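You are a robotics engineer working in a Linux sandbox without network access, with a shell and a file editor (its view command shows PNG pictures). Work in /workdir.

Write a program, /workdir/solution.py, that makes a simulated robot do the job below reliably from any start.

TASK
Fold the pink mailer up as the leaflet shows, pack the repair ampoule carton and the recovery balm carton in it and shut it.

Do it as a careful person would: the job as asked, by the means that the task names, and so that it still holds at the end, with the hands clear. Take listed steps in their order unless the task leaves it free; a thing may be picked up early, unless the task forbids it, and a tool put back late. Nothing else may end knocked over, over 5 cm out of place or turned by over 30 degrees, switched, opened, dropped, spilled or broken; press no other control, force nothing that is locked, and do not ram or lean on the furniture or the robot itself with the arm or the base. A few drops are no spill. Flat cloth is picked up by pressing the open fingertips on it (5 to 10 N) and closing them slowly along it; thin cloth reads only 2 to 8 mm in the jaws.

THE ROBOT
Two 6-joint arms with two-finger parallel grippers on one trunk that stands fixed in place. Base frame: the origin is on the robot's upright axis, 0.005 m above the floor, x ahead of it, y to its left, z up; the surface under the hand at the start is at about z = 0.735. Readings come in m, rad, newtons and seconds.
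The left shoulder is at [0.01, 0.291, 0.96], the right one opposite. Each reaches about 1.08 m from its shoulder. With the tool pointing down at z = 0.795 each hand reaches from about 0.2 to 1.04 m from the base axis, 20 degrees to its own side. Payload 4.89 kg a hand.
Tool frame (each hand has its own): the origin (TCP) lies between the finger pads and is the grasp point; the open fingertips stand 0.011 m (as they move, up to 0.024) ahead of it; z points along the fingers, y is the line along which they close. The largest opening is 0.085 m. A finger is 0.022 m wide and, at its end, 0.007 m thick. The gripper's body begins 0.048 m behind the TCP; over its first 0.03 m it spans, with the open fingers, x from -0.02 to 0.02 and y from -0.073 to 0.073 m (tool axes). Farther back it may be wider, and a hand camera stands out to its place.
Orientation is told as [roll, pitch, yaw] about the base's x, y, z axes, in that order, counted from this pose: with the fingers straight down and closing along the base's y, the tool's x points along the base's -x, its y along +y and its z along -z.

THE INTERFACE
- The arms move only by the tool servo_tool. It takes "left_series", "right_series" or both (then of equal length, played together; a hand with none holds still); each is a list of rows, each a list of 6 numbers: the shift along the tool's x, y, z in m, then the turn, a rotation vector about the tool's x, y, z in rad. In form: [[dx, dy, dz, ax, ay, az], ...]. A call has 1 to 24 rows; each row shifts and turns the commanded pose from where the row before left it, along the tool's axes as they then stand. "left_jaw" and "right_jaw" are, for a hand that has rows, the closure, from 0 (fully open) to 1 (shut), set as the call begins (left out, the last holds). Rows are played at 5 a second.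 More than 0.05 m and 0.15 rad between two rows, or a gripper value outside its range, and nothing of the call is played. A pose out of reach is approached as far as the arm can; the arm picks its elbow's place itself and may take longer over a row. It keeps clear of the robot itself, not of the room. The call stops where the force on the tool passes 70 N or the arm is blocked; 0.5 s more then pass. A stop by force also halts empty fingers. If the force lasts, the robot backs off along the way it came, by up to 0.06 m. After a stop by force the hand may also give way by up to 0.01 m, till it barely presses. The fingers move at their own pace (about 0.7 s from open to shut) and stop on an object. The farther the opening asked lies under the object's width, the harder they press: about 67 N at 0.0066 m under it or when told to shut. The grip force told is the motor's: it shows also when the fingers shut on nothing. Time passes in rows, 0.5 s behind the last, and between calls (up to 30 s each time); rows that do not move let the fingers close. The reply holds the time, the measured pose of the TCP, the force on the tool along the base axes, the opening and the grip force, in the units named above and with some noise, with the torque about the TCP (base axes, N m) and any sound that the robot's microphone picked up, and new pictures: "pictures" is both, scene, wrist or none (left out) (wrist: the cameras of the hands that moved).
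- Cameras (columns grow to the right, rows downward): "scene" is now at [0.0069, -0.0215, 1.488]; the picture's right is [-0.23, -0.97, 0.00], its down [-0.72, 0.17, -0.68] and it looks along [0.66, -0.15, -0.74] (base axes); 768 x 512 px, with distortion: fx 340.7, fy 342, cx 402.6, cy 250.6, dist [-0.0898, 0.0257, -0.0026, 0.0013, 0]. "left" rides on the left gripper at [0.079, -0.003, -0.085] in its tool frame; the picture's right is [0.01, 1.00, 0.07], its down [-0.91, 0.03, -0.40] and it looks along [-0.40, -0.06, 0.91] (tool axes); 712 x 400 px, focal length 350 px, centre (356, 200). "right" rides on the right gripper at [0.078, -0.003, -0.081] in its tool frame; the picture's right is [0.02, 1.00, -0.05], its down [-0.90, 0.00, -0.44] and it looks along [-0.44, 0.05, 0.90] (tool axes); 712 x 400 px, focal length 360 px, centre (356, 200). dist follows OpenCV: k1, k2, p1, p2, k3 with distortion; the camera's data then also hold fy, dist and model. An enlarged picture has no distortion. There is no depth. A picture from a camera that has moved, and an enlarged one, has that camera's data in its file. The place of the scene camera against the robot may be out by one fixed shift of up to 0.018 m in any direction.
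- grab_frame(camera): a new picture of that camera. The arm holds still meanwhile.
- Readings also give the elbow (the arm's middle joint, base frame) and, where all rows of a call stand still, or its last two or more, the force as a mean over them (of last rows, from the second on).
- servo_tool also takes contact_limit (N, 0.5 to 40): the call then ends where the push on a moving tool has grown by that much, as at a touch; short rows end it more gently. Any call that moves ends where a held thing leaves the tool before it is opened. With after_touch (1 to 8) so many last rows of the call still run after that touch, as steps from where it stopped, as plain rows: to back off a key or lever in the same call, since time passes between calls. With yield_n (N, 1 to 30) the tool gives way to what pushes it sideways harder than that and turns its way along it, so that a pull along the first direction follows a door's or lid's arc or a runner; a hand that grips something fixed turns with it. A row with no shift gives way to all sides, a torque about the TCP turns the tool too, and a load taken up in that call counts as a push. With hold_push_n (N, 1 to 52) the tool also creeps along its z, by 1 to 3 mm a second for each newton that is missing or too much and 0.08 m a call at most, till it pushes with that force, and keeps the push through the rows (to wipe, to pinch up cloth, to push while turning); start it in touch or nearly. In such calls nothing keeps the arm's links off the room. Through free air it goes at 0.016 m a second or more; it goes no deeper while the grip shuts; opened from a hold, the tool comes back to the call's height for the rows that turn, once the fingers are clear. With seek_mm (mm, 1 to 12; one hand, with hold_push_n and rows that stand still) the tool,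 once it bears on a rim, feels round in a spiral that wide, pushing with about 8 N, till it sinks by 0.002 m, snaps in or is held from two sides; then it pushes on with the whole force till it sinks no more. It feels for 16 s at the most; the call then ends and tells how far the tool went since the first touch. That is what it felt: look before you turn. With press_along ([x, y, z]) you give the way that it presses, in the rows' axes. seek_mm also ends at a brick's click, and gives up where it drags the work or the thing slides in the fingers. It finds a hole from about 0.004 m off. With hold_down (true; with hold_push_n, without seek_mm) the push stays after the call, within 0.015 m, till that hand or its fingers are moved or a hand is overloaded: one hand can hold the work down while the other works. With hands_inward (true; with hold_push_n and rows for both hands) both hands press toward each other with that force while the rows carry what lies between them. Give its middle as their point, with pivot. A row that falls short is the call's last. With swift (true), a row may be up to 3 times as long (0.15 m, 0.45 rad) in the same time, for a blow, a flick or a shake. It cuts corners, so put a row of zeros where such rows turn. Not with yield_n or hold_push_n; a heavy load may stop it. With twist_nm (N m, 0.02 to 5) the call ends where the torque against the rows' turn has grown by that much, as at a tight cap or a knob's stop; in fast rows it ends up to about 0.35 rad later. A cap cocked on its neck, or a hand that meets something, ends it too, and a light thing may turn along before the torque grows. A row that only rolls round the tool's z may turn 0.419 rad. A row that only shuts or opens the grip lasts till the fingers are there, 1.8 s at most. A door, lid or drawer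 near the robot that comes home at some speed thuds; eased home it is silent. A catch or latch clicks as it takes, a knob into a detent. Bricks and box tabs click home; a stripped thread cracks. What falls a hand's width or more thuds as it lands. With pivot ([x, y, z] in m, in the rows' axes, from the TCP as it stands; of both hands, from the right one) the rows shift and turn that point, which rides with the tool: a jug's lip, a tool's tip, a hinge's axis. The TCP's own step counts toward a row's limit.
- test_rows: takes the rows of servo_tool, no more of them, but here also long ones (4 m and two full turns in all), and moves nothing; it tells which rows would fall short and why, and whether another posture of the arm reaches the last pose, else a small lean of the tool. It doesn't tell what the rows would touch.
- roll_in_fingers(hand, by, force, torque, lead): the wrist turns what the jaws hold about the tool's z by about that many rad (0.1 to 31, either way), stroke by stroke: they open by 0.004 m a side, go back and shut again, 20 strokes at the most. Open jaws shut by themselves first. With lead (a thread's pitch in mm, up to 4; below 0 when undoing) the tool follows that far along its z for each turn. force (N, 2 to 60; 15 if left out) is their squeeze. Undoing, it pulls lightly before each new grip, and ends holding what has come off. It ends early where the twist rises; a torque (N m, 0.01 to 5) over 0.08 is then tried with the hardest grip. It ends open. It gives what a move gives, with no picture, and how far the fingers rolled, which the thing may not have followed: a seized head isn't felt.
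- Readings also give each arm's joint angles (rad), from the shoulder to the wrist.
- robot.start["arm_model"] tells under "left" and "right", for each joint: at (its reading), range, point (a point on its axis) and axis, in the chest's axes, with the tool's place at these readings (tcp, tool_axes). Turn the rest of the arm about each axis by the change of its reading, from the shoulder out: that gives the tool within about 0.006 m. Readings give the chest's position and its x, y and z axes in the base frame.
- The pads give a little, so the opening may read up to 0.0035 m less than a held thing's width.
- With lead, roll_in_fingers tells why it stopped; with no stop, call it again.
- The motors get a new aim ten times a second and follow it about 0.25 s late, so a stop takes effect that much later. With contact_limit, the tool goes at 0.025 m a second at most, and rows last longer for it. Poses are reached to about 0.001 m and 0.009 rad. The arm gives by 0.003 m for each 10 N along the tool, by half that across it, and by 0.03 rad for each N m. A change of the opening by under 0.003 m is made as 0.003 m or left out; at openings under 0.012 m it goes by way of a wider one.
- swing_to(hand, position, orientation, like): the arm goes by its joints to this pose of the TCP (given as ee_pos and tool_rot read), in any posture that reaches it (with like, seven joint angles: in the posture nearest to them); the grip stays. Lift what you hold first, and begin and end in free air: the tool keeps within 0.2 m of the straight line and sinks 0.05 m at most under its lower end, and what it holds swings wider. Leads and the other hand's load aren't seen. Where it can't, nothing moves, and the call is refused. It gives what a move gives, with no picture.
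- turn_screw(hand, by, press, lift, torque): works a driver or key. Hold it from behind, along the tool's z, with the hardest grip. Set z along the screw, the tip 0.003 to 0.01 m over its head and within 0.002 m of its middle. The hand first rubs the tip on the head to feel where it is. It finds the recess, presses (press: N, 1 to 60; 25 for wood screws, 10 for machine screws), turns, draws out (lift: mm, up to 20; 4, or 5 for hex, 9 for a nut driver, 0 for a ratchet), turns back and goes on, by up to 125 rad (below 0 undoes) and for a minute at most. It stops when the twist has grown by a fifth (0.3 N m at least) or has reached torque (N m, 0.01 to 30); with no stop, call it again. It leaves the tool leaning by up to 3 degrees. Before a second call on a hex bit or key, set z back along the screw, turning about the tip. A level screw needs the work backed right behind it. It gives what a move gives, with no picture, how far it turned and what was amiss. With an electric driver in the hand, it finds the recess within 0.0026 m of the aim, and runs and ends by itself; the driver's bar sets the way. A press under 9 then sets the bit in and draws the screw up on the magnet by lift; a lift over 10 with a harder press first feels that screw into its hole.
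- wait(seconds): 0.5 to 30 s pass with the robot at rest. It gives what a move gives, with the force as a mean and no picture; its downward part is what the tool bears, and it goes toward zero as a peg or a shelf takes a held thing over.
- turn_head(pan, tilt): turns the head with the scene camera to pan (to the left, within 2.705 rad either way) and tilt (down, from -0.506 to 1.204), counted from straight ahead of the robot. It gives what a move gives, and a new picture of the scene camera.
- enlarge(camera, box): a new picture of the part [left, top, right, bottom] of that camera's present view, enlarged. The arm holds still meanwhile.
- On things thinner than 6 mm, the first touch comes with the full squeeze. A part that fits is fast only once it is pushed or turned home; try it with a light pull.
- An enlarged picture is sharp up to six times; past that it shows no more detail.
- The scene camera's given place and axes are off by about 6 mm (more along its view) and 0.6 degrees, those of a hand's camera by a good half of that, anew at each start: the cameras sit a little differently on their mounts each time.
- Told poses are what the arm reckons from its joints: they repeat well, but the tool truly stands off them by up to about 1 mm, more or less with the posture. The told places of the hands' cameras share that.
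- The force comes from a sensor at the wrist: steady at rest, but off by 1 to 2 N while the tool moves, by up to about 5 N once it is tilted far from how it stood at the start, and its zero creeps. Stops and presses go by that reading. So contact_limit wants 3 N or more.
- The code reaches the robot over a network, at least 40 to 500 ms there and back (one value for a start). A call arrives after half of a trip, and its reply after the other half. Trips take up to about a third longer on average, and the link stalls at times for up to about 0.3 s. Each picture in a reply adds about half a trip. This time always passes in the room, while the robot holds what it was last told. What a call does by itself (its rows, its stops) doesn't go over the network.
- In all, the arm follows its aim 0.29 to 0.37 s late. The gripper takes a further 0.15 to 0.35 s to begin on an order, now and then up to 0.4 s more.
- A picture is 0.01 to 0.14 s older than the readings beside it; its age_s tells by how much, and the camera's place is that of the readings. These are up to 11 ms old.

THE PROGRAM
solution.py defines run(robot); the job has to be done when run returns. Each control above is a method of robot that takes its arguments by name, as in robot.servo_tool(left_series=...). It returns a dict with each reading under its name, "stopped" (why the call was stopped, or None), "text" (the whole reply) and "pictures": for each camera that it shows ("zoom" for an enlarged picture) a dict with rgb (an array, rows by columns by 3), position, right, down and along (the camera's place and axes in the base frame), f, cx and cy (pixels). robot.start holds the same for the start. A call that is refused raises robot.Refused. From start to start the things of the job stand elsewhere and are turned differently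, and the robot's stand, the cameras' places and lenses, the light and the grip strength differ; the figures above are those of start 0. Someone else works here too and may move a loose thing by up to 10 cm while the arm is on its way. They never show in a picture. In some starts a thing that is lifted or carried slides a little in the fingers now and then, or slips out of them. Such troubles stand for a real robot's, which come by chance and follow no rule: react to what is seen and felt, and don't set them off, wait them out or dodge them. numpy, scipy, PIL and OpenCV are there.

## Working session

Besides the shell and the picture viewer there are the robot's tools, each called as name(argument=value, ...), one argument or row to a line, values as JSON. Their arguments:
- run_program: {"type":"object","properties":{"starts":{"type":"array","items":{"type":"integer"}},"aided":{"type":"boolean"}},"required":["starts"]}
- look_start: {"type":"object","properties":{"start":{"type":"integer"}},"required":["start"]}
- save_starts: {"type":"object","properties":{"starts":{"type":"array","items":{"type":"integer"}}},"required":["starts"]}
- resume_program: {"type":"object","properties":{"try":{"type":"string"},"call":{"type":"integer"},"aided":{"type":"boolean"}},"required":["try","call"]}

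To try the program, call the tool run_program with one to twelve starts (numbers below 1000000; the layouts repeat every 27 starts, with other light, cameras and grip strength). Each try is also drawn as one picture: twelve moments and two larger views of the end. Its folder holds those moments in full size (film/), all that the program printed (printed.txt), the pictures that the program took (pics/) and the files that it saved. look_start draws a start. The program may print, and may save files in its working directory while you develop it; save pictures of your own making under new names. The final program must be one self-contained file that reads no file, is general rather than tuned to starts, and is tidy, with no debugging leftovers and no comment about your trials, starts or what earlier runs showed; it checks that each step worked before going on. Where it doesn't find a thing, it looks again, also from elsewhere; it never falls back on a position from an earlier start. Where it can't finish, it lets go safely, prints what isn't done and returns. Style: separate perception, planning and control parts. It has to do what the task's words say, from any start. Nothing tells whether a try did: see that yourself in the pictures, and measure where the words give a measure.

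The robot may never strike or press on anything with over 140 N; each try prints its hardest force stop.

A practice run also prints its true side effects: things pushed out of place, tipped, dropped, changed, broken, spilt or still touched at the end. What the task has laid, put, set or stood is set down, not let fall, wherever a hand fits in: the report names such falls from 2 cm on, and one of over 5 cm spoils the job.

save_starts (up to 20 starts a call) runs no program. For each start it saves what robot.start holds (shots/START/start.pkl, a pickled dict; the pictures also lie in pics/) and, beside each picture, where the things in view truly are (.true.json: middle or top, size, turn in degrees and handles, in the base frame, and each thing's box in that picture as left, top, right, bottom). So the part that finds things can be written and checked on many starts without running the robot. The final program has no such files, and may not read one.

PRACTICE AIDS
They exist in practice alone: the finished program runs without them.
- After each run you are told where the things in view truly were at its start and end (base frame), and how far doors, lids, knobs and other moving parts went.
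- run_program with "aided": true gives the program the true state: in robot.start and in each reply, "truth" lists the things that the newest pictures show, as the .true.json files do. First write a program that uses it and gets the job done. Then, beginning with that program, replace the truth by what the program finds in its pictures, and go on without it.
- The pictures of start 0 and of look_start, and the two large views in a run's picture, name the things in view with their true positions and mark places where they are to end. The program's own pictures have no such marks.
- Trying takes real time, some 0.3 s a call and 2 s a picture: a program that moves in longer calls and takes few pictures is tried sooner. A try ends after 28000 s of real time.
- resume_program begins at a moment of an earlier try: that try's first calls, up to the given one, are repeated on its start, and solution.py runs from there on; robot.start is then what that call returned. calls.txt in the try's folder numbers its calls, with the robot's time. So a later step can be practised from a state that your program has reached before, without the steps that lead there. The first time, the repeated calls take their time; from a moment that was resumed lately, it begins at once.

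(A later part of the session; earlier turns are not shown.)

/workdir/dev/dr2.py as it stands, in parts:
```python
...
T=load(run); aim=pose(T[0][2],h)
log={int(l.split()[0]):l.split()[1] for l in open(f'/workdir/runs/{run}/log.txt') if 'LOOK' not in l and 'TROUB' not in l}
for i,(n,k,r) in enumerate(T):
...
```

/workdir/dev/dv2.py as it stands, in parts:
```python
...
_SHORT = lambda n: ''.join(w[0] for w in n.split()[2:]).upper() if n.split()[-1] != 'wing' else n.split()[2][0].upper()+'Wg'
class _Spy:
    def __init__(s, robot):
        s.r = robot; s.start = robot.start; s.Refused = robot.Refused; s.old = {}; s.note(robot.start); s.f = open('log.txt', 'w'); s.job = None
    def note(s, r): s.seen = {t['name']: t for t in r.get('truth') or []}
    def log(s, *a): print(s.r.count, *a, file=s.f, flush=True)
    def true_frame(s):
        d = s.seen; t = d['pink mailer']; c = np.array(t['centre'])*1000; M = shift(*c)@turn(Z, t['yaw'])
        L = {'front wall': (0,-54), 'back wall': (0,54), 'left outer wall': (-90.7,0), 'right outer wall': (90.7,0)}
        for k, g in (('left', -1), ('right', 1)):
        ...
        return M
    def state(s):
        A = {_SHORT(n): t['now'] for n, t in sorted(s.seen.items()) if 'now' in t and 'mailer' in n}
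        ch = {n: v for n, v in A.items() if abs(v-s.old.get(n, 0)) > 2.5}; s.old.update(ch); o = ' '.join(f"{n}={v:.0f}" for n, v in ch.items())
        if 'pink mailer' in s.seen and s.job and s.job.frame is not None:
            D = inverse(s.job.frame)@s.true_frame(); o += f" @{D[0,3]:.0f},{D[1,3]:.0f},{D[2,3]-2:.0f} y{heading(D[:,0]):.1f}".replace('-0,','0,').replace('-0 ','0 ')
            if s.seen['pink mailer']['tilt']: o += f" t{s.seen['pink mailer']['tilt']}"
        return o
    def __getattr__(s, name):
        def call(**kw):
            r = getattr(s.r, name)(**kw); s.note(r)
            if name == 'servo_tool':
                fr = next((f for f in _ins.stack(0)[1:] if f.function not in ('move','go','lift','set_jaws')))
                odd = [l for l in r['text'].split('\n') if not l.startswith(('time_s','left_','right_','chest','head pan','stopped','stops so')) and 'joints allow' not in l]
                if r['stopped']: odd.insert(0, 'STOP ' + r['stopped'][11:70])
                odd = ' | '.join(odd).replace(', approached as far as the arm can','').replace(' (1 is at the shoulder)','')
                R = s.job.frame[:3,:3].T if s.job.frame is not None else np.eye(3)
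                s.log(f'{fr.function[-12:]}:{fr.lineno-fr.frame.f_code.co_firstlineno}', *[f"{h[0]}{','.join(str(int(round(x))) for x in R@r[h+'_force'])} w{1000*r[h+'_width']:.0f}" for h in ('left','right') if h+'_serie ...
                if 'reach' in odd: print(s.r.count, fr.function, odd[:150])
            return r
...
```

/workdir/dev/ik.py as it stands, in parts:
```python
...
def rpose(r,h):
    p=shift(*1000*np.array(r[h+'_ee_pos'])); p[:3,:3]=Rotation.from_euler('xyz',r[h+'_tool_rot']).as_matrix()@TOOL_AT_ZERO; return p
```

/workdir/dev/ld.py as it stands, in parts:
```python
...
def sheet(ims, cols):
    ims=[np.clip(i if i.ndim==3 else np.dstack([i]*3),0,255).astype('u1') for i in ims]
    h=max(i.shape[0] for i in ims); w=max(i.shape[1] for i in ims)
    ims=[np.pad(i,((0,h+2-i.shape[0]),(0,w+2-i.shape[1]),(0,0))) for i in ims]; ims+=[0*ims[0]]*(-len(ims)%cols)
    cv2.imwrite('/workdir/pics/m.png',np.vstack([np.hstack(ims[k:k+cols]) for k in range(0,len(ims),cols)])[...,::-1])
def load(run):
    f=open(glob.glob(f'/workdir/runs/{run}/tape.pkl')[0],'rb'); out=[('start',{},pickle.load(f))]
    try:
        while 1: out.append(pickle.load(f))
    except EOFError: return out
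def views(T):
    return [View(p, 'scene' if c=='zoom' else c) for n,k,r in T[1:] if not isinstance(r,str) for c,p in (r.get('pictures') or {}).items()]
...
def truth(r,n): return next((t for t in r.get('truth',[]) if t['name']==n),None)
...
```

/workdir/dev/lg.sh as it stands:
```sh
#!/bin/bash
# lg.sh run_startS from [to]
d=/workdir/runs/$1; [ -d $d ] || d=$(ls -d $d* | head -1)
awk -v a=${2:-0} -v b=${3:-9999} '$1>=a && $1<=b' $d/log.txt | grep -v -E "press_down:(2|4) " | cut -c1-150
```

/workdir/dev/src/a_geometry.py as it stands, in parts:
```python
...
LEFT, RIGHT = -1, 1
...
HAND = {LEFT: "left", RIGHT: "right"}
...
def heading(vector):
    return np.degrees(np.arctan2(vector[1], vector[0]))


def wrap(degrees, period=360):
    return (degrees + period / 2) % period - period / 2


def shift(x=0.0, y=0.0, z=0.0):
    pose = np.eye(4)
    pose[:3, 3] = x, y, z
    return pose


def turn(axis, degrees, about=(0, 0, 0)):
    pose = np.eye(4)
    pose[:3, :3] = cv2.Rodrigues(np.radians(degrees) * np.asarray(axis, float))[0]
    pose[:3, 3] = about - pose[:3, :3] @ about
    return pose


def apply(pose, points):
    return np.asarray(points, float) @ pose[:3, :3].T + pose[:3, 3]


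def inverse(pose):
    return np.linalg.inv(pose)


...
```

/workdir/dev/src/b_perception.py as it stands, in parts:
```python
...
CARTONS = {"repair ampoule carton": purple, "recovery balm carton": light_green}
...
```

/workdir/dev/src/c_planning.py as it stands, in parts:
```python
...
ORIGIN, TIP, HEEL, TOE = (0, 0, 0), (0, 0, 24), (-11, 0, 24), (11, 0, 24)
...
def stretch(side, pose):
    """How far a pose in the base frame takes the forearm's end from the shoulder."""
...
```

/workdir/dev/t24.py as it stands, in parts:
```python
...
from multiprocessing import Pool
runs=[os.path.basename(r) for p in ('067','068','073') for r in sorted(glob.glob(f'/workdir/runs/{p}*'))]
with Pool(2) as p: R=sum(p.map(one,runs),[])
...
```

run_program(
  starts=[17,20],
  aided=true,
)

```text
start 17: the program ran to its end; ended at 774 s after 317 calls; force stops 0; side effects: none; picture: runs/077_start17/film.png
truly, at the start (base frame, m): pink mailer middle [0.724, 0.033, 0.733], turned -50.0 degrees; repair ampoule carton middle [0.72, 0.389, 0.742], turned -77.0 degrees; pink mailer inside top [0.727, 0.035, 0.735], turned -50.0 degrees; recovery balm carton middle [0.864, -0.208, 0.742], turned -70.0 degrees; pink mailer left inner wall middle [0.601, 0.179, 0.733], turned to 0.0 degrees (shut 90.0, open 0.0); pink mailer left wall top middle [0.623, 0.153, 0.733], turned to 0.0 degrees (shut 90.0, open 0.0); pink mailer left outer wall middle [0.645, 0.127, 0.733], turned to -0.0 degrees (shut 90.0, open 0.0); pink mailer left back ear middle [0.717, 0.172, 0.733], turned to 0.0 degrees (shut 90.0, open 0.0); pink mailer left lid wing middle [0.788, 0.22, 0.733], turned to 0.0 degrees (shut 90.0, open 0.0); pink mailer left front ear middle [0.588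, 0.064, 0.733], turned to -0.0 degrees (shut 90.0, open 0.0); pink mailer right front ear middle [0.731, -0.107, 0.733], turned to -0.0 degrees (shut 90.0, open 0.0); pink mailer back wall middle [0.789, 0.088, 0.733], turned to -0.0 degrees (shut 90.0, open 0.0); pink mailer front wall middle [0.658, -0.022, 0.733], turned to 0.0 degrees (shut 90.0, open 0.0); pink mailer lid middle [0.854, 0.141, 0.733], turned to -0.0 degrees (shut 90.0, open 0.0); pink mailer right outer wall middle [0.802, -0.061, 0.733], turned to -0.0 degrees (shut 90.0, open 0.0); pink mailer tuck flap middle [0.915, 0.193, 0.733], turned to -0.0 degrees (shut 90.0, open 0.0)
truly, at the end (base frame, m): pink mailer middle [0.651, 0.03, 0.733], turned -81.0 degrees; pink mailer right wall top middle [0.665, -0.056, 0.797], turned to 86.9 degrees (shut 90.0, open 0.0); pink mailer left wall top middle [0.637, 0.117, 0.796], turned to 92.9 degrees (shut 90.0, open 0.0); pink mailer left front ear middle [0.607, 0.112, 0.764], turned to 89.5 degrees (shut 90.0, open 0.0); pink mailer right front ear middle [0.634, -0.061, 0.764], turned to 89.5 degrees (shut 90.0, open 0.0); pink mailer right outer wall middle [0.665, -0.06, 0.765], turned to 89.6 degrees (shut 90.0, open 0.0); pink mailer left outer wall middle [0.637, 0.12, 0.765], turned to 89.6 degrees (shut 90.0, open 0.0); pink mailer right inner wall middle [0.664, -0.052, 0.766], turned to 92.4 degrees (shut 90.0, open 0.0); pink mailer left inner wall middle [0.638, 0.113, 0.765], turned to 86.4 degrees (shut 90.0, open 0.0); pink mailer left lid wing middle [0.64, 0.107, 0.771], turned to 95.8 degrees (shut 90.0, open 0.0); pink mailer right lid wing middle [0.664, -0.045, 0.771], turned to 97.1 degrees (shut 90.0, open 0.0); pink mailer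 lid middle [0.651, 0.03, 0.794], turned to 91.4 degrees (shut 90.0, open 0.0); pink mailer front wall middle [0.597, 0.022, 0.765], turned to 89.2 degrees (shut 90.0, open 0.0); pink mailer tuck flap middle [0.6, 0.022, 0.764], turned to 88.2 degrees (shut 90.0, open 0.0); pink mailer back wall middle [0.704, 0.039, 0.765], turned to 91.2 degrees (shut 90.0, open 0.0); blue plug middle [0.942, -0.402, 0.739], turned 98.0 degrees
truly, parts that move: pink mailer left inner wall turns from 90 (shut) to 0 (open) degrees: 0 at the start, 0 to 110 on the way, 86.4 at the end; pink mailer left wall top turns from 90 (shut) to 0 (open) degrees: 0 at the start, 0 to 98.2 on the way, 92.9 at the end; pink mailer left outer wall turns from 90 (shut) to 0 (open) degrees: -0 at the start, -0.1 to 93.5 on the way, 89.6 at the end; pink mailer left back ear turns from 90 (shut) to 0 (open) degrees: 0 at the start, 0 to 140.7 on the way, 89.5 at the end; pink mailer left lid wing turns from 90 (shut) to 0 (open) degrees: 0 at the start, -0.2 to 172 on the way, 95.8 at the end; pink mailer left front ear turns from 90 (shut) to 0 (open) degrees: -0 at the start, -0 to 146.6 on the way, 89.5 at the end; pink mailer right front ear turns from 90 (shut) to 0 (open) degrees: -0 at the start, -0 to 140.5 on the way, 89.5 at the end; pink mailer back wall turns from 90 (shut) to 0 (open) degrees: -0 at the start, -0.6 to 102.7 on the way, 91.2 at the end
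The mailer is folded, packed and shut.

start 20: the program ran to its end; ended at 279 s after 160 calls; force stops 0; side effects: none; picture: runs/077_start20/film.png
truly, at the start (base frame, m): pink mailer middle [0.763, -0.287, 0.736], turned -125.0 degrees; repair ampoule carton middle [0.841, 0.096, 0.744], turned -71.0 degrees; pink mailer inside top [0.767, -0.289, 0.738], turned -125.0 degrees; recovery balm carton middle [0.735, -0.548, 0.745], turned -113.0 degrees; pink mailer right inner wall middle [0.653, -0.444, 0.736], turned to 0.0 degrees (shut 90.0, open 0.0); pink mailer right front ear middle [0.631, -0.33, 0.736], turned to -0.0 degrees (shut 90.0, open 0.0); pink mailer right wall top middle [0.673, -0.416, 0.736], turned to 0.0 degrees (shut 90.0, open 0.0); pink mailer right outer wall middle [0.693, -0.387, 0.736], turned to -0.0 degrees (shut 90.0, open 0.0); pink mailer left front ear middle [0.758, -0.147, 0.736], turned to -0.0 degrees (shut 90.0, open 0.0); pink mailer front wall middle [0.693, -0.238, 0.736], turned to 0.0 degrees (shut 90.0, open 0.0); pink mailer right back ear middle [0.768, -0.426, 0.736], turned to 0.0 degrees (shut 90.0, open 0.0)
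truly, at the end (base frame, m): pink mailer middle [0.713, -0.19, 0.736], turned -106.0 degrees; repair ampoule carton middle [0.841, 0.096, 0.744], turned -71.0 degrees; pink mailer inside top [0.717, -0.191, 0.738], turned -106.0 degrees; recovery balm carton middle [0.735, -0.548, 0.745], turned -113.0 degrees; pink mailer right inner wall middle [0.661, -0.375, 0.736], turned to 0.0 degrees (shut 90.0, open 0.0); pink mailer left inner wall middle [0.765, -0.006, 0.736], turned to 0.0 degrees (shut 90.0, open 0.0); pink mailer right wall top middle [0.67, -0.342, 0.736], turned to 0.0 degrees (shut 90.0, open 0.0); pink mailer left wall top middle [0.755, -0.039, 0.736], turned to 0.0 degrees (shut 90.0, open 0.0); pink mailer left front ear middle [0.662, -0.06, 0.736], turned to 0.0 degrees (shut 90.0, open 0.0); pink mailer left outer wall middle [0.746, -0.072, 0.736], turned to -0.0 degrees (shut 90.0, open 0.0); pink mailer right outer wall middle [0.68, -0.308, 0.736], turned to -0.0 degrees (shut 90.0, open 0.0); pink mailer right front ear middle [0.602, -0.275, 0.736], turned to 0.0 degrees (shut 90.0, open 0.0); pink mailer right back ear middle [0.764, -0.32, 0.736], turned to 0.0 degrees (shut 90.0, open 0.0); pink mailer left back ear middle [0.824, -0.106, 0.736], turned to 0.4 degrees (shut 90.0, open 0.0); pink mailer front wall middle [0.631, -0.167, 0.736], turned to -0.0 degrees (shut 90.0, open 0.0); pink mailer right lid wing middle [0.848, -0.335, 0.736], turned to 0.0 degrees (shut 90.0, open 0.0)
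truly, parts that move: pink mailer right inner wall turns from 90 (shut) to 0 (open) degrees: 0 at the start, 0 to 0 on the way, 0 at the end; pink mailer right front ear turns from 90 (shut) to 0 (open) degrees: -0 at the start, -0 to -0 on the way, 0 at the end; pink mailer right wall top turns from 90 (shut) to 0 (open) degrees: 0 at the start, 0 to 0 on the way, 0 at the end; pink mailer right outer wall turns from 90 (shut) to 0 (open) degrees: -0 at the start, -0 to -0 on the way, -0 at the end; pink mailer left front ear turns from 90 (shut) to 0 (open) degrees: -0 at the start, -0 to -0 on the way, 0 at the end; pink mailer front wall turns from 90 (shut) to 0 (open) degrees: 0 at the start, 0 to 0 on the way, -0 at the end; pink mailer right back ear turns from 90 (shut) to 0 (open) degrees: 0 at the start, 0 to 0 on the way, 0 at the end; pink mailer left outer wall turns from 90 (shut) to 0 (open) degrees: -0 at the start, -0 to -0 on the way, -0 at the end
19 seek_carton left hand out of reach: row 4 (row 4: joint 3 at its end; short by 0.017 m and 0.052 rad)
30 push_blank right hand out of reach: row 15 (row 15: the arm would meet the other arm; short by 0.004 m and 0.017 rad)
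31 push_blank right hand out of reach: row 1 (row 1: the arm would meet the other arm; short by 0.013 m and 0.0 rad)
Trouble trying to raise the back wall: the right hand cannot reach its place
at call 31
33 park right hand out of reach: row 1 (row 1: the arm would meet the other arm; short by 0.037 m and 0.0 rad)
Trouble trying to raise the front wall: the blank does not stay at the table's edge
at call 92
Trouble trying to raise the front wall: the blank does not stay at the table's edge
at call 160
```

```bash
cd /workdir/dev; ./lg.sh 077_start20 1 75; echo; ./lg.sh 077_start17 185 255
```

```text
2 survey:12 l0,0,-1 w0 r0,0,-1 w0  @-9,5,-4 y-35.0 
3 survey:14 l0,0,0 w0  @-9,6,-4 y-34.9 !STOP row 8 (left hand): the force on the tool changed by as much
4 survey:14 r0,0,1 w0  @-9,6,-4 y-34.9 !STOP row 8 (right hand): the force on the tool changed by as muc
5 survey:18 l0,0,-1 w0 r0,0,-1 w0  @-9,6,1 y-34.9 
6 survey:22 l-1,0,-1 w85 r0,-1,0 w85  @-9,6,1 y-34.9 
9 survey:22 l-1,0,-1 w85 r-1,0,-1 w85  @-9,6,1 y-34.9 
12 survey:24 l0,0,-1 w85 r0,0,0 w85  @-9,6,1 y-34.9 
16 seek_carton:2 l-1,0,-1 w85 r0,-1,0 w85  @0,1,1 y-0.3 
19 seek_carton:2 l-1,0,1 w85 r1,0,0 w85  @0,1,1 y-0.3 !left hand out of reach: row 4 (row 4: joint 3 at its end; short by 0.017 m and 0.052 rad)
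22 seek_carton:2 l-1,0,0 w85 r0,0,0 w85  @0,1,1 y-0.3 
25 push_blank:7 l-1,0,1 w0 r1,0,0 w0  @0,1,1 y-0.3 
26 push_blank:9 r0,0,0 w0  @0,1,1 y-0.3 
29 press_down:14 r-1,-1,5 w0  @0,1,1 y-0.3 
30 push_blank:13 r0,4,6 w0  @25,-30,1 y15.7 !right hand out of reach: row 15 (row 15: the arm would meet the other arm; short by 0.004 m and 0.017 rad
31 push_blank:15 r-1,2,3 w0  @25,-30,1 y15.7 !right hand out of reach: row 1 (row 1: the arm would meet the other arm; short by 0.013 m and 0.0 rad)
31 TROUBLE the right hand cannot reach its place
32 withdraw:9 l-1,0,0 w16 r1,1,4 w16  @26,-30,1 y15.7 
33 park:6 l-1,0,-1 w16 r0,0,0 w16  @26,-30,1 y15.7 !right hand out of reach: row 1 (row 1: the arm would meet the other arm; short by 0.037 m and 0.0 
34 LOOK front:-2 back:77  @147,-1,1 y-10.3
35 push_blank:7 l0,0,0 w0 r0,0,0 w0  @157,-3,1 y-10.5 
36 push_blank:9 l0,0,1 w0 r0,0,1 w0  @157,-3,1 y-10.5 
39 press_down:14 l0,0,1 w0 r1,1,8 w0  @157,-2,1 y-10.5 
40 press_down:14 l0,0,1 w0 r1,1,6 w0  @157,-2,1 y-10.5 
41 press_down:14 l0,0,0 w0 r1,1,6 w0  @157,-2,1 y-10.5 
42 press_down:14 l0,0,0 w0 r0,1,6 w0  @157,-2,1 y-10.4 
43 press_down:14 l0,0,0 w0  @157,-2,1 y-10.4 
44 push_blank:13 l0,0,0 w0 r-1,1,4 w0  @205,-49,1 y-11.8 
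45 push_blank:15 l0,0,0 w0 r0,0,0 w0  @206,-49,1 y-11.8 
46 park:6 l0,0,0 w0 r-1,0,-1 w0  @151,-5,1 y-9.8 
47 LOOK back:95  @0,-1,1 y-0.4
48 push_blank:7 l-1,1,1 w0 r0,0,0 w0  @0,-1,1 y-0.3 
49 push_blank:9 l-1,0,1 w0 r0,0,0 w0  @0,-1,1 y-0.3 
52 press_down:14 l-1,1,1 w0  @0,-1,1 y-0.3 
53 press_down:14 l0,0,1 w0  @0,-1,1 y-0.3 
54 press_down:14 l0,0,2 w0  @0,-1,1 y-0.3 
55 press_down:14 l-1,0,1 w0  @0,-1,1 y-0.3 
56 press_down:14 l-1,1,2 w0  @0,-1,1 y-0.3 
57 push_blank:13 l0,0,2 w0 r0,0,0 w0  @-113,53,1 y-19.7 
58 push_blank:15 l0,0,1 w0 r0,0,0 w0  @-113,53,1 y-19.7 
59 park:6 l-1,0,-1 w0 r0,0,-1 w0  @49,66,1 y-29.2 
60 LOOK lid:2  @1,0,1 y-0.4
61 push_blank:7 l0,0,0 w0 r0,1,0 w0  @0,0,1 y-0.3 
62 push_blank:9 r0,0,0 w0  @0,0,1 y-0.3 
65 push_blank:13 r1,3,5 w0  @26,-31,1 y16.6 
66 push_blank:15 r0,0,0 w0  @27,-32,1 y17.1 
67 park:6 l0,-1,0 w0 r0,0,0 w0  @7,-3,1 y-0.9 
68 LOOK rwing:-1  @0,0,1 y-0.3
69 push_blank:7 l0,1,1 w0 r0,0,0 w0  @0,0,1 y-0.4 
70 push_blank:9 l0,0,1 w0 r0,0,0 w0  @0,0,1 y-0.4 
73 press_down:14 l0,0,2 w0 r0,2,4 w0  @0,0,1 y-0.4 
74 press_down:14 l-1,-1,4 w0  @0,0,1 y-0.4 
75 press_down:14 l-1,-1,6 w0  @0,0,1 y-0.4 

185 look_closely:3 l0,0,1 w85  @0,-1,0 y0.2 
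187 seek_carton:2 l0,0,0 w85 r1,1,-2 w85  @0,-1,0 y0.2 
190 park:6 l0,0,0 w85  @0,-1,0 y0.2 
191 look_closely:3 r1,0,-1 w85  @0,-1,0 y0.2 
193 seek_carton:2 l0,0,0 w85 r1,1,-2 w85  @0,-1,0 y0.2 
196 park:6 r1,1,-2 w85  @0,-1,0 y0.2 
197 look_closely:3 l0,0,1 w85  @0,-1,0 y0.2 
199 pick_up:3 l0,0,0 w72  @0,-1,0 y0.2 
201 pick_up:6 l0,1,1 w72  @0,-1,0 y0.2 
202 grip_gently:3 l0,1,1 w54  @0,-1,0 y0.2 
203 grip_gently:3 l0,1,1 w50  @0,-1,0 y0.2 
204 grip_gently:3 l0,1,2 w48  @0,-1,0 y0.2 
205 lay_in:11 l-1,0,0 w48  @0,-1,0 y-0.2 
206 lay_in:11 l1,0,0 w48  @0,-1,0 y-0.2 
207 lay_in:13 l0,0,0 w48  @0,-1,0 y-0.2 
208 lay_in:14 l-1,1,1 w48  @-1,-5,0 y1.2 
209 lay_in:20 l0,0,0 w54  @-1,-8,0 y1.7 
210 lay_in:21 l0,1,0 w54  @-1,-8,0 y1.8 
211 park:6 l0,0,0 w54 r1,0,-1 w85  @-1,-8,0 y1.2 
212 LOOK   @0,-1,0 y-0.2
213 ttle_cartons:2 l2,-1,-2 w0 r0,0,-3 w0  @0,-1,0 y-0.2 
214 ttle_cartons:3 l-6,0,-2 w0 r8,-1,-4 w0  @0,11,30 y-0.0 t34 
215 ttle_cartons:3 l-7,-2,-1 w0 r9,-1,-3 w0  @0,0,7 y-0.1 t7 
216 ttle_cartons:3 l2,-1,-1 w0 r0,-1,-3 w0  @0,-1,0 y-0.2 
217 park:6 l0,0,1 w0 r1,1,-2 w0  @0,-1,0 y-0.2 
218 LOOK   @0,-1,0 y-0.1
220 seek_carton:2 l0,0,0 w85 r1,0,-2 w85  @0,-1,0 y-0.1 
223 park:6 l0,0,0 w85  @0,-1,0 y-0.1 
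224 look_closely:3 r1,0,-1 w85  @0,-1,0 y-0.1 
226 pick_up:3 r0,0,-2 w67  @0,-1,0 y-0.1 
228 pick_up:6 r0,0,-2 w67  @0,-1,0 y-0.1 
229 grip_gently:3 r0,0,-1 w49  @0,-1,0 y-0.1 
230 grip_gently:3 r0,0,-1 w45  @0,-1,0 y-0.1 
231 grip_gently:3 r0,0,-1 w43  @0,-1,0 y-0.1 
232 lay_in:11 r1,0,-2 w43  @0,-1,0 y0.2 
233 lay_in:11 r0,0,-1 w43  @0,-1,0 y0.2 
234 lay_in:13 r0,0,-1 w43  @0,-1,0 y0.2 
235 lay_in:14 r1,0,-1 w43  @1,-4,0 y-0.9 
236 lay_in:20 r0,0,0 w49  @1,-7,0 y-1.5 
237 lay_in:21 r0,0,-2 w49  @1,-7,0 y-1.5 
238 park:6 l0,0,0 w85 r1,0,-2 w49  @1,-7,0 y-1.1 
239 LOOK   @0,-1,0 y0.3
240 ttle_cartons:2 l2,-2,-2 w0 r0,0,-3 w0  @0,-1,0 y0.3 
241 ttle_cartons:3 l-6,-1,-3 w0 r9,-1,-4 w0  @0,12,30 y-0.2 t34 
242 ttle_cartons:3 l-9,0,-2 w0 r11,0,-3 w0  @0,0,7 y-0.2 t7 
243 ttle_cartons:3 l3,-1,-2 w0 r0,-1,-4 w0  @0,-1,0 y0.3 
244 park:6 l1,-1,0 w0 r0,0,-2 w0  @0,-1,0 y0.3 
245 LOOK   @0,-1,0 y0.2
247 fold_tuck:3 l1,-1,-1 w30 r0,0,-3 w0  @0,-1,0 y0.2 
248 fold_tuck:5 l1,-2,-2 w30  @0,-1,0 y0.0 
249 pinch:1 l1,-1,-2 w3  @0,-1,0 y0.0 
250 fold_tuck:7 r1,0,-3 w0 TF=48 @0,-1,0 y0.1 
251 fold_tuck:7 r1,-1,-3 w0  @-1,-1,0 y-0.1 
252 fold_tuck:8 l1,-1,-1 w30  @0,-1,0 y0.1 
253 fold_tuck:9 l2,-1,-2 w30  @0,-1,0 y0.1 
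254 park:6 l0,0,0 w30 r1,0,-2 w0  @-1,-1,0 y0.2 
255 LOOK tuck:48  @-1,-1,0 y0.2
```

```bash
cd /workdir/dev; cat > cp.py <<'E'
# carton places in the box's true frame at each call
from ld import *
import sys,os,types
src=open('dv2.py').read(); exec(src[src.index('class _Spy'):src.index('    def state')])
for run in sys.argv[1:]:
    T=load(run); L={int(l.split()[0]):l.split()[1] for l in open(f'/workdir/runs/{run}/log.txt') if ':' in l.split()[1]}; last={}
    for i,(nm,k,r) in enumerate(T):
        if isinstance(r,str): continue
        seen={t['name']:t for t in r.get('truth') or []}
        if 'pink mailer' not in seen or seen['pink mailer']['tilt']: continue
        F=_Spy.true_frame(types.SimpleNamespace(seen=seen))
        for n in CARTONS:
            if n not in seen: continue
            c=seen[n]; p=apply(inverse(F),1000*np.array(c['centre']))+(0,0,1.5)
            if abs(p[0])<80 and np.abs(p-last.get(n,0)).max()>1.6: last[n]=p; print(run[-2:],i,L.get(i,''),n[:6],p.round(1),'yaw',round(wrap(c['yaw']-heading(F[:,0]))),'tilt',c['tilt'])
E
python3 cp.py 077_start17; python3 - <<'E'
import os; os.chdir('/workdir/dev')
from ld import *
T=load('077_start17'); ims=[views([0,T[i]])[0].rgb for i in (212,219,239,246)]
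T=load('077_start20'); ims+=[views([0,T[i]])[0].rgb for i in (34,47)]
sheet([cv2.resize(i,(480,320),interpolation=cv2.INTER_AREA) for i in ims],3)
E
./lg.sh 077_start20 76 125 | grep -v press_down
```

```text
17 205 lay_in:11 repair [-29.9 -39.8  95.5] yaw -87 tilt 13
17 206 lay_in:11 repair [ -2.1 -25.3  86.5] yaw -87 tilt 15
17 207 lay_in:13 repair [ -2.1 -13.1  58.5] yaw -87 tilt 15
17 208 lay_in:14 repair [  1.5 -13.3  18.5] yaw -88 tilt 6
17 209 lay_in:20 repair [  0.3 -13.3  13.5] yaw -90 tilt 0
17 216 ttle_cartons:3 repair [-0.5 28.6 13.5] yaw -90 tilt 0
17 232 lay_in:11 recove [  0.4 -45.  110.5] yaw 90 tilt 15
17 233 lay_in:11 recove [  0.6 -28.7  99.5] yaw 90 tilt 15
17 234 lay_in:13 recove [  0.  -16.4  72.5] yaw 90 tilt 15
17 235 lay_in:14 recove [  0.1 -18.3  27.5] yaw 91 tilt 15
17 236 lay_in:20 recove [  1.2 -17.4  13.5] yaw 90 tilt 0
76 push_blank:13 l4,5,12 w0 r4,0,5 w0  @-57,-24,1 y5.2 
77 push_blank:15 l0,0,1 w0 r0,0,-1 w0  @-57,-26,1 y5.7 
78 park:6 l0,0,0 w0 r-1,0,-1 w0  @-5,12,1 y-5.6 
79 LOOK rwing:-6  @0,0,1 y-0.4
80 push_blank:7 l0,1,1 w0 r0,0,0 w0  @0,0,1 y-0.4 
81 push_blank:9 l0,0,1 w0 r0,0,0 w0  @0,0,1 y-0.4 
89 push_blank:13 l0,1,0 w0 r0,0,0 w0  @1,2,1 y0.4 
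90 push_blank:15 l0,0,0 w0 r0,0,0 w0  @1,2,1 y0.4 
91 park:6 l0,1,-1 w0 r0,0,-1 w0  @-5,14,1 y-4.9 
92 LOOK   @0,0,1 y-0.4
92 TROUBLE the blank does not stay at the table's edge
93 withdraw:9 l0,0,0 w16 r0,0,0 w16  @0,0,1 y-0.4 
94 park:6 l0,0,-2 w16 r0,0,-1 w16  @0,0,1 y-0.4 
95 LOOK front:0 back:2  @0,1,1 y-0.3
96 push_blank:7 l1,0,0 w0 r0,0,0 w0  @0,1,1 y-0.3 
97 push_blank:9 l0,0,0 w0 r0,0,0 w0  @0,1,1 y-0.3 
105 push_blank:13 l0,5,9 w0 r1,3,5 w0  @0,0,1 y-0.5 
106 push_blank:15 l0,0,-1 w0 r0,0,-1 w0  @0,0,1 y-0.8 
107 park:6 l-1,0,0 w0 r0,0,0 w0  @-5,13,1 y-5.4 
108 LOOK   @0,1,1 y-0.4
109 push_blank:7 l0,0,0 w0 r1,0,0 w0  @0,1,1 y-0.3 
110 push_blank:9 l0,0,0 w0 r0,0,0 w0  @0,1,1 y-0.3 
118 push_blank:13 l0,2,3 w0 r0,0,0 w0  @1,2,1 y0.2 
119 push_blank:15 l0,0,0 w0 r0,0,0 w0  @1,1,1 y0.4 
120 park:6 l0,0,-1 w0 r0,0,-1 w0  @-4,13,1 y-4.6 
121 LOOK   @0,1,1 y-0.5
122 push_blank:7 l0,0,0 w0 r0,0,0 w0  @0,1,1 y-0.5 
123 push_blank:9 l0,0,0 w0 r0,0,0 w0  @0,1,1 y-0.5 
```

View /workdir/pics/m.png

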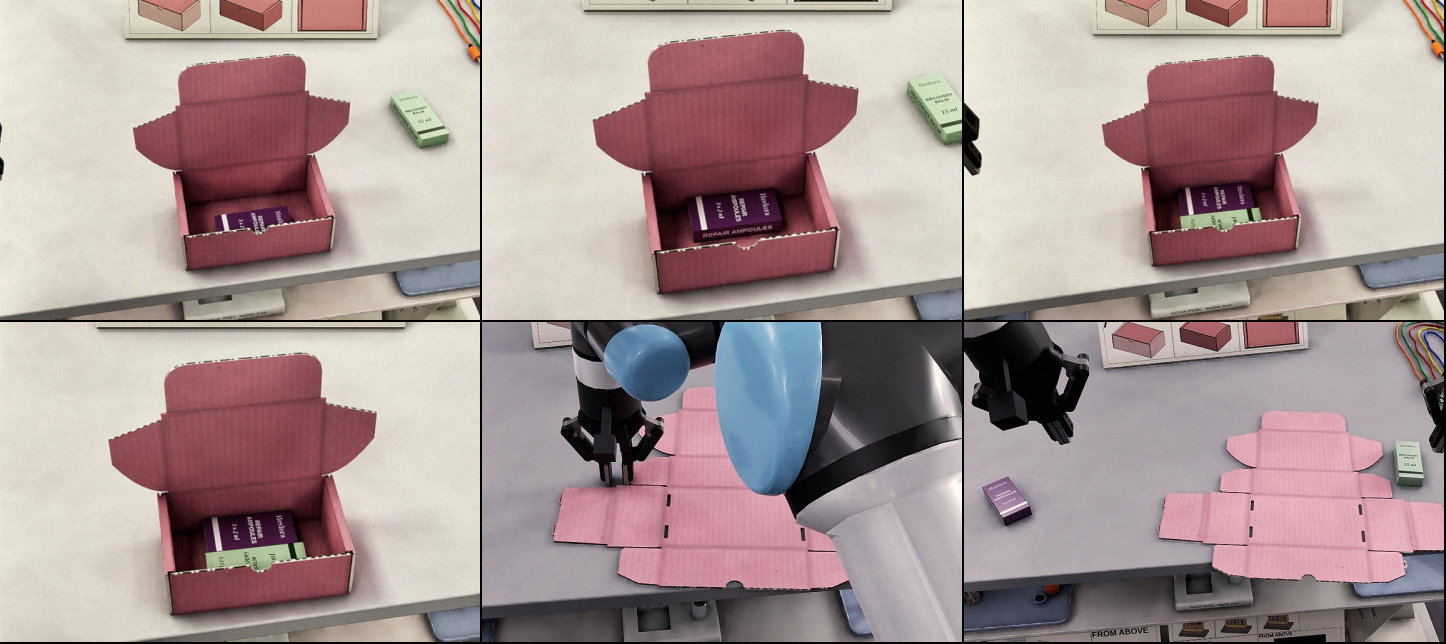

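```bash
cd /workdir/dev; cat > t26.py <<'E'
from ld import *
import sys,os,types
src=open('dv2.py').read(); exec(src[src.index('class _Spy'):src.index('    def state')])
run=sys.argv[1]; T=load(run); L={int(l.split()[0]):l.split()[1] for l in open(f'/workdir/runs/{run}/log.txt') if ':' in l.split()[1]}
from ik import rpose
for i in range(int(sys.argv[2]),int(sys.argv[3])):
    nm,k,r=T[i]
    if nm!='servo_tool': continue
    seen={t['name']:t for t in r.get('truth') or []}; F=_Spy.true_frame(types.SimpleNamespace(seen=seen))@shift(z=-2)
    o=f'{i} {L[i]:14s}'
    for s,h in HAND.items():
        P=inverse(F)@rpose(r,h); C=apply(P,[(x,y,24) for x in (-11,11) for y in (-6.5,6.5)])
        o+=f' | {apply(P,TIP).round(1)} low {C[:,2].min():.1f} lean {np.degrees(np.arccos(-P[2,2])):.0f} st {stretch(s,rpose(r,h)):.0f} F {(F[:3,:3].T@r[h+"_force"]).round(1)}'
    print(o)
E
python3 t26.py 077_start20 69 107; python3 - <<'E'
import os; os.chdir('/workdir/dev')
from ik import *
T=load('077_start17')
for i in (201,204,205,206,207,228,231,232,233):
    r=T[i][2]; h,n=('left','repair ampoule carton') if i<220 else ('right','recovery balm carton')
    print(i,apply(inverse(rpose(r,h)),1000*np.array(truth(r,n)['centre'])),r[h+'_grasp_force'],r[h+'_width'])
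E
```

```text
69 push_blank:7   | [-161.6   95.4   28.5] low 24.3 lean 20 st 804 F [0.1 0.6 0.8] | [148.7  72.4  19.7] low 19.6 lean 0 st 554 F [-0.2  0.  -0.5]
70 push_blank:9   | [-163.    97.2   12.6] low 8.4 lean 20 st 805 F [-0.1  0.3  1.3] | [148.8  72.5   3.7] low 3.6 lean 0 st 553 F [0.2 0.2 0. ]
71 press_down:2   | [-163.1   97.1   12.4] low 8.2 lean 20 st 805 F [-0.3  0.3  1.5] | [148.7  72.3   3.7] low 3.7 lean 0 st 553 F [ 0.4  0.1 -0.1]
72 press_down:4   | [-163.1   97.7    6.2] low 2.0 lean 20 st 805 F [-0.2  0.6  1.1] | [148.7  72.4   0.1] low 0.1 lean 0 st 553 F [ 0.8 -1.6  7.1]
73 press_down:14  | [-163.2   98.3    3.9] low -0.3 lean 20 st 806 F [0.1 0.5 1.5] | [148.7  72.4   0.2] low 0.1 lean 0 st 552 F [0.1 1.6 4.4]
74 press_down:14  | [-163.2   98.3    3.8] low -0.4 lean 20 st 805 F [-0.5 -0.6  4.2] | [148.7  72.4   0.2] low 0.1 lean 0 st 552 F [0.1 1.7 4.1]
75 press_down:14  | [-163.2   98.3    3.7] low -0.5 lean 20 st 805 F [-0.6 -0.8  6.2] | [148.7  72.4   0.2] low 0.1 lean 0 st 552 F [0.1 2.  4.1]
76 push_blank:13  | [-150.3   66.7    3.8] low -0.4 lean 20 st 729 F [ 5.  5. 12.] | [143.9  66.6   0. ] low -0.0 lean 0 st 569 F [ 3.8 -0.1  5. ]
77 push_blank:15  | [-151.1   63.6   25. ] low 20.8 lean 20 st 726 F [-0.   0.4  0.9] | [145.1  67.4  27.8] low 27.7 lean 0 st 573 F [ 0.1  0.4 -0.6]
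78 park:6         | [-284.7  -97.3  169.9] low 167.0 lean 16 st 582 F [ 0.   0.3 -0.4] | [311.8 -42.6 179.4] low 177.7 lean 15 st 465 F [-0.9 -0.6 -0.6]
80 push_blank:7   | [-160.    92.8   36.7] low 35.2 lean 7 st 790 F [0.4 0.5 0.8] | [148.4 -70.7  19.7] low 19.6 lean 0 st 443 F [ 0.1 -0.1 -0.2]
81 push_blank:9   | [-161.3   94.7   20.1] low 18.6 lean 7 st 790 F [ 0.2 -0.3  0.8] | [148.  -70.5   0.6] low 0.5 lean 0 st 441 F [0.1 0.4 0. ]
82 press_down:2   | [-161.2   94.8   20.1] low 18.6 lean 7 st 790 F [ 0.4 -0.3  0.3] | [148.  -70.4   0.7] low 0.6 lean 0 st 441 F [0.1 0.3 0.1]
83 press_down:4   | [-161.2   94.8   14. ] low 12.5 lean 7 st 790 F [-0.1 -0.   0.1] | [148.  -70.4   0.6] low 0.5 lean 0 st 441 F [0.2 0.5 0. ]
84 press_down:14  | [-161.1   95.9   12. ] low 10.5 lean 7 st 791 F [0.2 0.3 0.9] | [148.  -70.4   0.7] low 0.6 lean 0 st 441 F [-0.   0.4  0.1]
85 press_down:14  | [-162.4   95.9   10. ] low 8.5 lean 7 st 790 F [-0.1  0.3  0.4] | [148.  -70.4   0.7] low 0.6 lean 0 st 441 F [0.2 0.3 0.1]
86 press_down:14  | [-162.    97.1    7.8] low 6.3 lean 7 st 792 F [-0.1  0.4  0.4] | [148.  -70.4   0.7] low 0.6 lean 0 st 441 F [0.2 0.3 0.2]
87 press_down:14  | [-163.    98.1    6. ] low 4.5 lean 7 st 792 F [0.4 0.3 0.6] | [148.  -70.4   0.6] low 0.5 lean 0 st 441 F [0.1 0.2 0. ]
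88 press_down:14  | [-163.2   99.2    4.2] low 2.7 lean 7 st 793 F [-0.1  0.2  0. ] | [148.  -70.4   0.6] low 0.5 lean 0 st 441 F [0.  0.3 0.1]
89 push_blank:13  | [-157.1   68.7    1.4] low -0.0 lean 7 st 764 F [-0.2  0.7  0. ] | [155.5 -67.    0.1] low 0.0 lean 0 st 444 F [-0.1 -0.1 -0.2]
90 push_blank:15  | [-156.1   65.6   30.2] low 28.8 lean 7 st 764 F [ 0.2  0.5 -0.3] | [155.5 -66.3  30.2] low 30.1 lean 0 st 448 F [ 0.2  0.1 -0.4]
91 park:6         | [-288.2  -97.7  179.1] low 176.2 lean 15 st 583 F [-0.2  1.1 -0.9] | [309.9 -46.8 179.9] low 178.1 lean 15 st 467 F [-0.   0.1 -1.1]
93 withdraw:9     | [-288.   -97.4  179.6] low 176.7 lean 16 st 585 F [-0.1  0.1 -0.4] | [310.  -47.  179.7] low 178.0 lean 15 st 467 F [-0.1 -0.3 -0.4]
94 park:6         | [-302.1  -59.2  184. ] low 181.2 lean 15 st 627 F [-0.3  0.  -1.5] | [299.9 -58.4 179.2] low 177.5 lean 15 st 451 F [-0.   0.1 -0.8]
96 push_blank:7   | [-158.6   94.2   31.9] low 30.4 lean 7 st 790 F [0.5 0.4 0.3] | [147.9  70.9  19.9] low 19.8 lean 0 st 578 F [0.2 0.4 0.2]
97 push_blank:9   | [-159.9   95.9   16.3] low 14.8 lean 7 st 790 F [ 0.3  0.3 -0.1] | [147.7  70.6   3.6] low 3.6 lean 0 st 576 F [ 0.2 -0.1  0.2]
98 press_down:2   | [-159.8   95.9   16.3] low 14.8 lean 7 st 791 F [0.3 0.3 0.3] | [147.6  70.7   3.8] low 3.8 lean 0 st 576 F [ 0.1 -0.1  0.1]
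99 press_down:4   | [-159.5   96.6    9.1] low 7.6 lean 7 st 791 F [ 0.3 -0.   0. ] | [147.7  70.8   0.1] low 0.1 lean 0 st 576 F [ 0.5 -1.6  6.4]
100 press_down:14  | [-159.5   96.6    7.4] low 5.9 lean 7 st 791 F [ 0.2 -0.   0.6] | [147.7  70.8   0.1] low 0.1 lean 0 st 576 F [ 0.6 -1.6  6.5]
101 press_down:14  | [-159.7   96.4    5.4] low 3.9 lean 7 st 790 F [0.1 0.7 0.8] | [147.7  70.8   0.1] low 0.1 lean 0 st 576 F [ 0.7 -1.7  6.4]
102 press_down:14  | [-159.6   97.     3.6] low 2.1 lean 7 st 791 F [-0.   0.1  0.3] | [147.7  70.8   0.1] low 0.1 lean 0 st 576 F [ 0.4 -1.8  6.5]
103 press_down:14  | [-160.8   97.2    2. ] low 0.5 lean 7 st 791 F [-0.1  0.2  0.2] | [147.7  70.8   0.1] low 0.1 lean 0 st 576 F [ 0.6 -1.7  6.3]
104 press_down:14  | [-160.8   96.9    1.2] low -0.3 lean 7 st 790 F [0.3 0.6 2.8] | [147.7  70.8   0.1] low 0.1 lean 0 st 576 F [ 0.3 -1.3  6.3]
105 push_blank:13  | [-155.3   69.9    1.1] low -0.4 lean 7 st 765 F [-0.5  5.1  8.7] | [143.7  66.5   0.3] low 0.2 lean 0 st 571 F [0.8 2.8 5.3]
106 push_blank:15  | [-153.8   64.3   25.3] low 23.9 lean 7 st 764 F [-0.1  0.5 -0.6] | [144.5  67.   26.8] low 26.8 lean 0 st 573 F [ 0.1  0.2 -0.6]
201 [-25.36  -0.77  24.34] 0.2 0.072
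204 [-25.65   0.18  24.52] 9.6 0.0481
205 [-24.68   1.66  37.39] 10.9 0.0481
206 [-24.49   1.2   36.8 ] 11.5 0.0481
207 [-24.84   1.44  36.8 ] 11.4 0.0481
228 [-29.32  -0.42  26.61] 0.0 0.0672
231 [-29.42  -0.42  26.22] 7.9 0.0428
232 [-29.48  -0.45  27.39] 8.1 0.0428
233 [-29.46   0.25  26.95] 7.8 0.0428
```

```bash
cd /workdir/dev; cat > t27.py <<'E'
# after each "out of reach": does the next call go on from the measured pose or from the asked one?
from ik import *
import sys,os
def play(P,rows):
    for r in rows: P=P@shift(*1000*np.array(r[:3]))@turn(np.degrees(r[3:]),1)
    return P
def d(A,B): D=inverse(A)@B; return f'{np.linalg.norm(D[:3,3]):.1f}mm {np.degrees(Rotation.from_matrix(D[:3,:3]).magnitude()):.1f}d'
for run in [os.path.basename(r) for p in sys.argv[1:] for r in sorted(glob.glob(f'/workdir/runs/{p}*'))]:
    try: T=load(run)
    except Exception: continue
    for h in ('left','right'):
        aim=rpose(T[0][2],h); alt=None
        for i,(nm,k,r) in enumerate(T):
            if nm!='servo_tool' or isinstance(r,str): continue
            rows=k.get(h+'_series',[]); aim=play(aim,rows); P=rpose(r,h); oor=h+' hand out of reach' in r['text']
            if alt is not None and rows:
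                if not r['stopped']: print('    next',i,'oor' if oor else '','from measured',d(aim,P),'| from asked',d(play(alt,rows),P))
                alt=None
            if oor:
                print(run,i,len(rows),'rows, off',d(aim,P),[l for l in r['text'].split('\n') if h+' hand out of reach' in l][0].replace(', approached as far as the arm can','')[:260]); alt=aim
            if oor or r['stopped']: aim=P
E
python3 t27.py 06 07 | head -60
```

```text
077_start20 19 4 rows, off 16.7mm 3.5d left hand out of reach: row 4 (row 4: joint 3 at its end (1 is at the shoulder); short by 0.017 m and 0.052 rad)
    next 22  from measured 1.3mm 0.2d | from asked 13.2mm 3.5d
077_start20 30 15 rows, off 6.1mm 0.8d right hand out of reach: row 15 (row 15: the arm would meet the other arm; short by 0.004 m and 0.017 rad)
    next 31 oor from measured 30.0mm 0.1d | from asked 28.6mm 0.9d
077_start20 31 2 rows, off 30.0mm 0.1d right hand out of reach: row 1 (row 1: the arm would meet the other arm; short by 0.013 m and 0.0 rad)
    next 32  from measured 0.9mm 0.4d | from asked 29.7mm 0.4d
077_start20 33 14 rows, off 483.9mm 22.9d right hand out of reach: row 1 (row 1: the arm would meet the other arm; short by 0.037 m and 0.0 rad)
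    next 35  from measured 2.4mm 0.1d | from asked 483.3mm 22.9d
```

```bash
cd /workdir/dev; cat > t28.py <<'E'
from ik import *
import sys,os
def play(P,rows):
    for r in rows: P=P@shift(*1000*np.array(r[:3]))@turn(np.degrees(r[3:]),1)
    return P
def d(A,B): D=inverse(A)@B; return np.linalg.norm(D[:3,3]),np.degrees(Rotation.from_matrix(D[:3,:3]).magnitude())
for run in [os.path.basename(r) for p in sys.argv[2:] for r in sorted(glob.glob(f'/workdir/runs/{p}*'))]:
    try: T=load(run)
    except Exception: continue
    L={int(l.split()[0]):l.split()[1] for l in open(f'/workdir/runs/{run}/log.txt') if ':' in l.split()[1]}
    o=run
    for s,h in HAND.items():
        aim=rpose(T[0][2],h); A=[]
        for i,(nm,k,r) in enumerate(T):
            if nm!='servo_tool' or isinstance(r,str): continue
            rows=k.get(h+'_series',[]); aim=play(aim,rows); P=rpose(r,h); oor=h+' hand out of reach' in r['text']
            if rows and s==LEFT and i<int(sys.argv[1]): print(i,L[i],len(rows),np.round(d(aim,P),1),round(stretch(s,P)),np.round(r[h+'_joint angles'],2))
            if oor or r['stopped']: aim=P
            if rows and L.get(i,'').startswith('park'): A.append(d(aim,P)); aim[:3,3]=P[:3,3]
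        o+=f' {h} max at park {np.max(A,0).round(1)} median {np.median(A,0).round(2)}'
    print(o)
E
python3 t28.py 71 077_start20 | grep -v press_down; python3 t28.py 0 068 073 077_start17
```

```text
2 survey:12 14 [0.8 0.3] 758 [0.48 1.14 0.   0.77 2.07 1.26 2.07]
3 survey:14 12 [28.8  0.3] 757 [0.48 1.18 0.   0.77 2.12 1.26 2.07]
5 survey:18 2 [0.5 0. ] 763 [0.48 1.09 0.   0.74 1.99 1.26 2.07]
6 survey:22 12 [0.7 0.1] 771 [0.49 0.81 0.   0.67 1.61 1.34 0.51]
9 survey:22 12 [0.5 0.3] 744 [0.23 0.88 0.   0.85 1.95 0.81 1.89]
12 survey:24 12 [0.4 0.4] 645 [0.31 0.62 0.   1.32 2.03 1.32 0.32]
16 seek_carton:2 5 [1.9 0.3] 805 [ 0.28  1.16  0.    0.34  1.62  1.38 -0.3 ]
19 seek_carton:2 4 [16.7  3.5] 817 [ 0.33  1.33  0.    0.02  1.87  1.53 -0.2 ]
22 seek_carton:2 5 [1.3 0.2] 806 [ 0.46  1.01  0.    0.34  1.61  1.46 -0.09]
25 push_blank:7 11 [1.3 0.1] 805 [ 0.46  1.01  0.    0.34  1.61  1.46 -0.09]
32 withdraw:9 1 [1.3 0.1] 805 [ 0.46  1.01  0.    0.34  1.61  1.46 -0.09]
33 park:6 14 [199.9   7.1] 805 [ 0.46  1.    0.    0.35  1.61  1.46 -0.09]
35 push_blank:7 5 [20.5  6.7] 788 [0.53 1.09 0.   0.54 1.73 1.63 0.4 ]
36 push_blank:9 4 [22.1  6.8] 786 [0.53 1.1  0.   0.56 1.76 1.63 0.4 ]
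44 push_blank:13 15 [27.7  6.9] 785 [0.61 1.13 0.   0.56 1.79 1.64 0.45]
45 push_blank:15 2 [24.5  6.9] 788 [0.61 1.1  0.   0.53 1.74 1.64 0.46]
46 park:6 8 [23.5  7.1] 610 [0.4  0.36 0.   1.46 2.   1.36 0.24]
48 push_blank:7 9 [43.8  6.9] 814 [0.63 1.46 0.   0.18 1.98 1.83 0.26]
49 push_blank:9 5 [45.1  6.9] 814 [0.63 1.49 0.   0.15 1.99 1.83 0.26]
57 push_blank:13 22 [43.1  6.9] 719 [0.48 1.11 0.   0.99 2.46 1.82 0.28]
58 push_blank:15 2 [40.7  6.9] 716 [0.48 1.06 0.   1.   2.42 1.82 0.28]
59 park:6 8 [15.5  7. ] 597 [0.16 0.5  0.   1.5  2.12 1.33 0.  ]
61 push_blank:7 12 [0.6 6.9] 598 [0.16 0.5  0.   1.5  2.11 1.33 0.  ]
67 park:6 13 [8.  7.1] 693 [ 0.22  0.73  0.    1.12  1.93  1.34 -0.12]
69 push_blank:7 7 [26.2  6.8] 804 [0.52 1.36 0.   0.37 2.03 1.74 0.14]
70 push_blank:9 4 [28.4  6.8] 805 [0.52 1.4  0.   0.35 2.04 1.74 0.14]
077_start20 left max at park [199.9   7.2] median [4.86 7.06] right max at park [2.3 0.5] median [0.81 0.31]
068_start35 left max at park [2.3 0.4] median [0.84 0.21] right max at park [2.  0.6] median [1.07 0.32]
068_start38 left max at park [1.6 0.7] median [0.75 0.22] right max at park [2.7 0.6] median [1.17 0.22]
068_start55 left max at park [1.6 0.4] median [0.7  0.26] right max at park [2.3 0.7] median [1.18 0.37]
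068_start57 left max at park [2.8 0.6] median [1.09 0.29] right max at park [2.  0.7] median [0.77 0.34]
068_start61 left max at park [1.7 0.5] median [0.7  0.27] right max at park [3.3 0.7] median [0.81 0.32]
068_start64 left max at park [1.9 0.6] median [0.81 0.18] right max at park [2.4 0.5] median [0.86 0.42]
073_start15 left max at park [2.  0.5] median [0.91 0.24] right max at park [2.3 0.5] median [0.64 0.33]
073_start39 left max at park [2.1 0.5] median [0.96 0.27] right max at park [1.8 0.5] median [1.13 0.23]
073_start40 left max at park [2.3 0.4] median [0.87 0.25] right max at park [2.8 0.5] median [1.13 0.3 ]
073_start41 left max at park [1.9 0.4] median [0.79 0.27] right max at park [1.9 0.6] median [0.94 0.42]
073_start43 left max at park [2.7 0.7] median [0.88 0.25] right max at park [2.3 0.6] median [1.02 0.29]
073_start56 left max at park [2.3 0.6] median [1.01 0.24] right max at park [2.2 0.5] median [0.74 0.28]
073_start58 left max at park [2.3 0.5] median [0.75 0.28] right max at park [2.3 0.5] median [1.09 0.25]
073_start59 left max at park [2.2 0.8] median [0.92 0.25] right max at park [1.7 0.5] median [1.06 0.42]
077_start17 left max at park [2.4 0.6] median [0.76 0.21] right max at park [1.7 0.5] median [0.88 0.34]
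```

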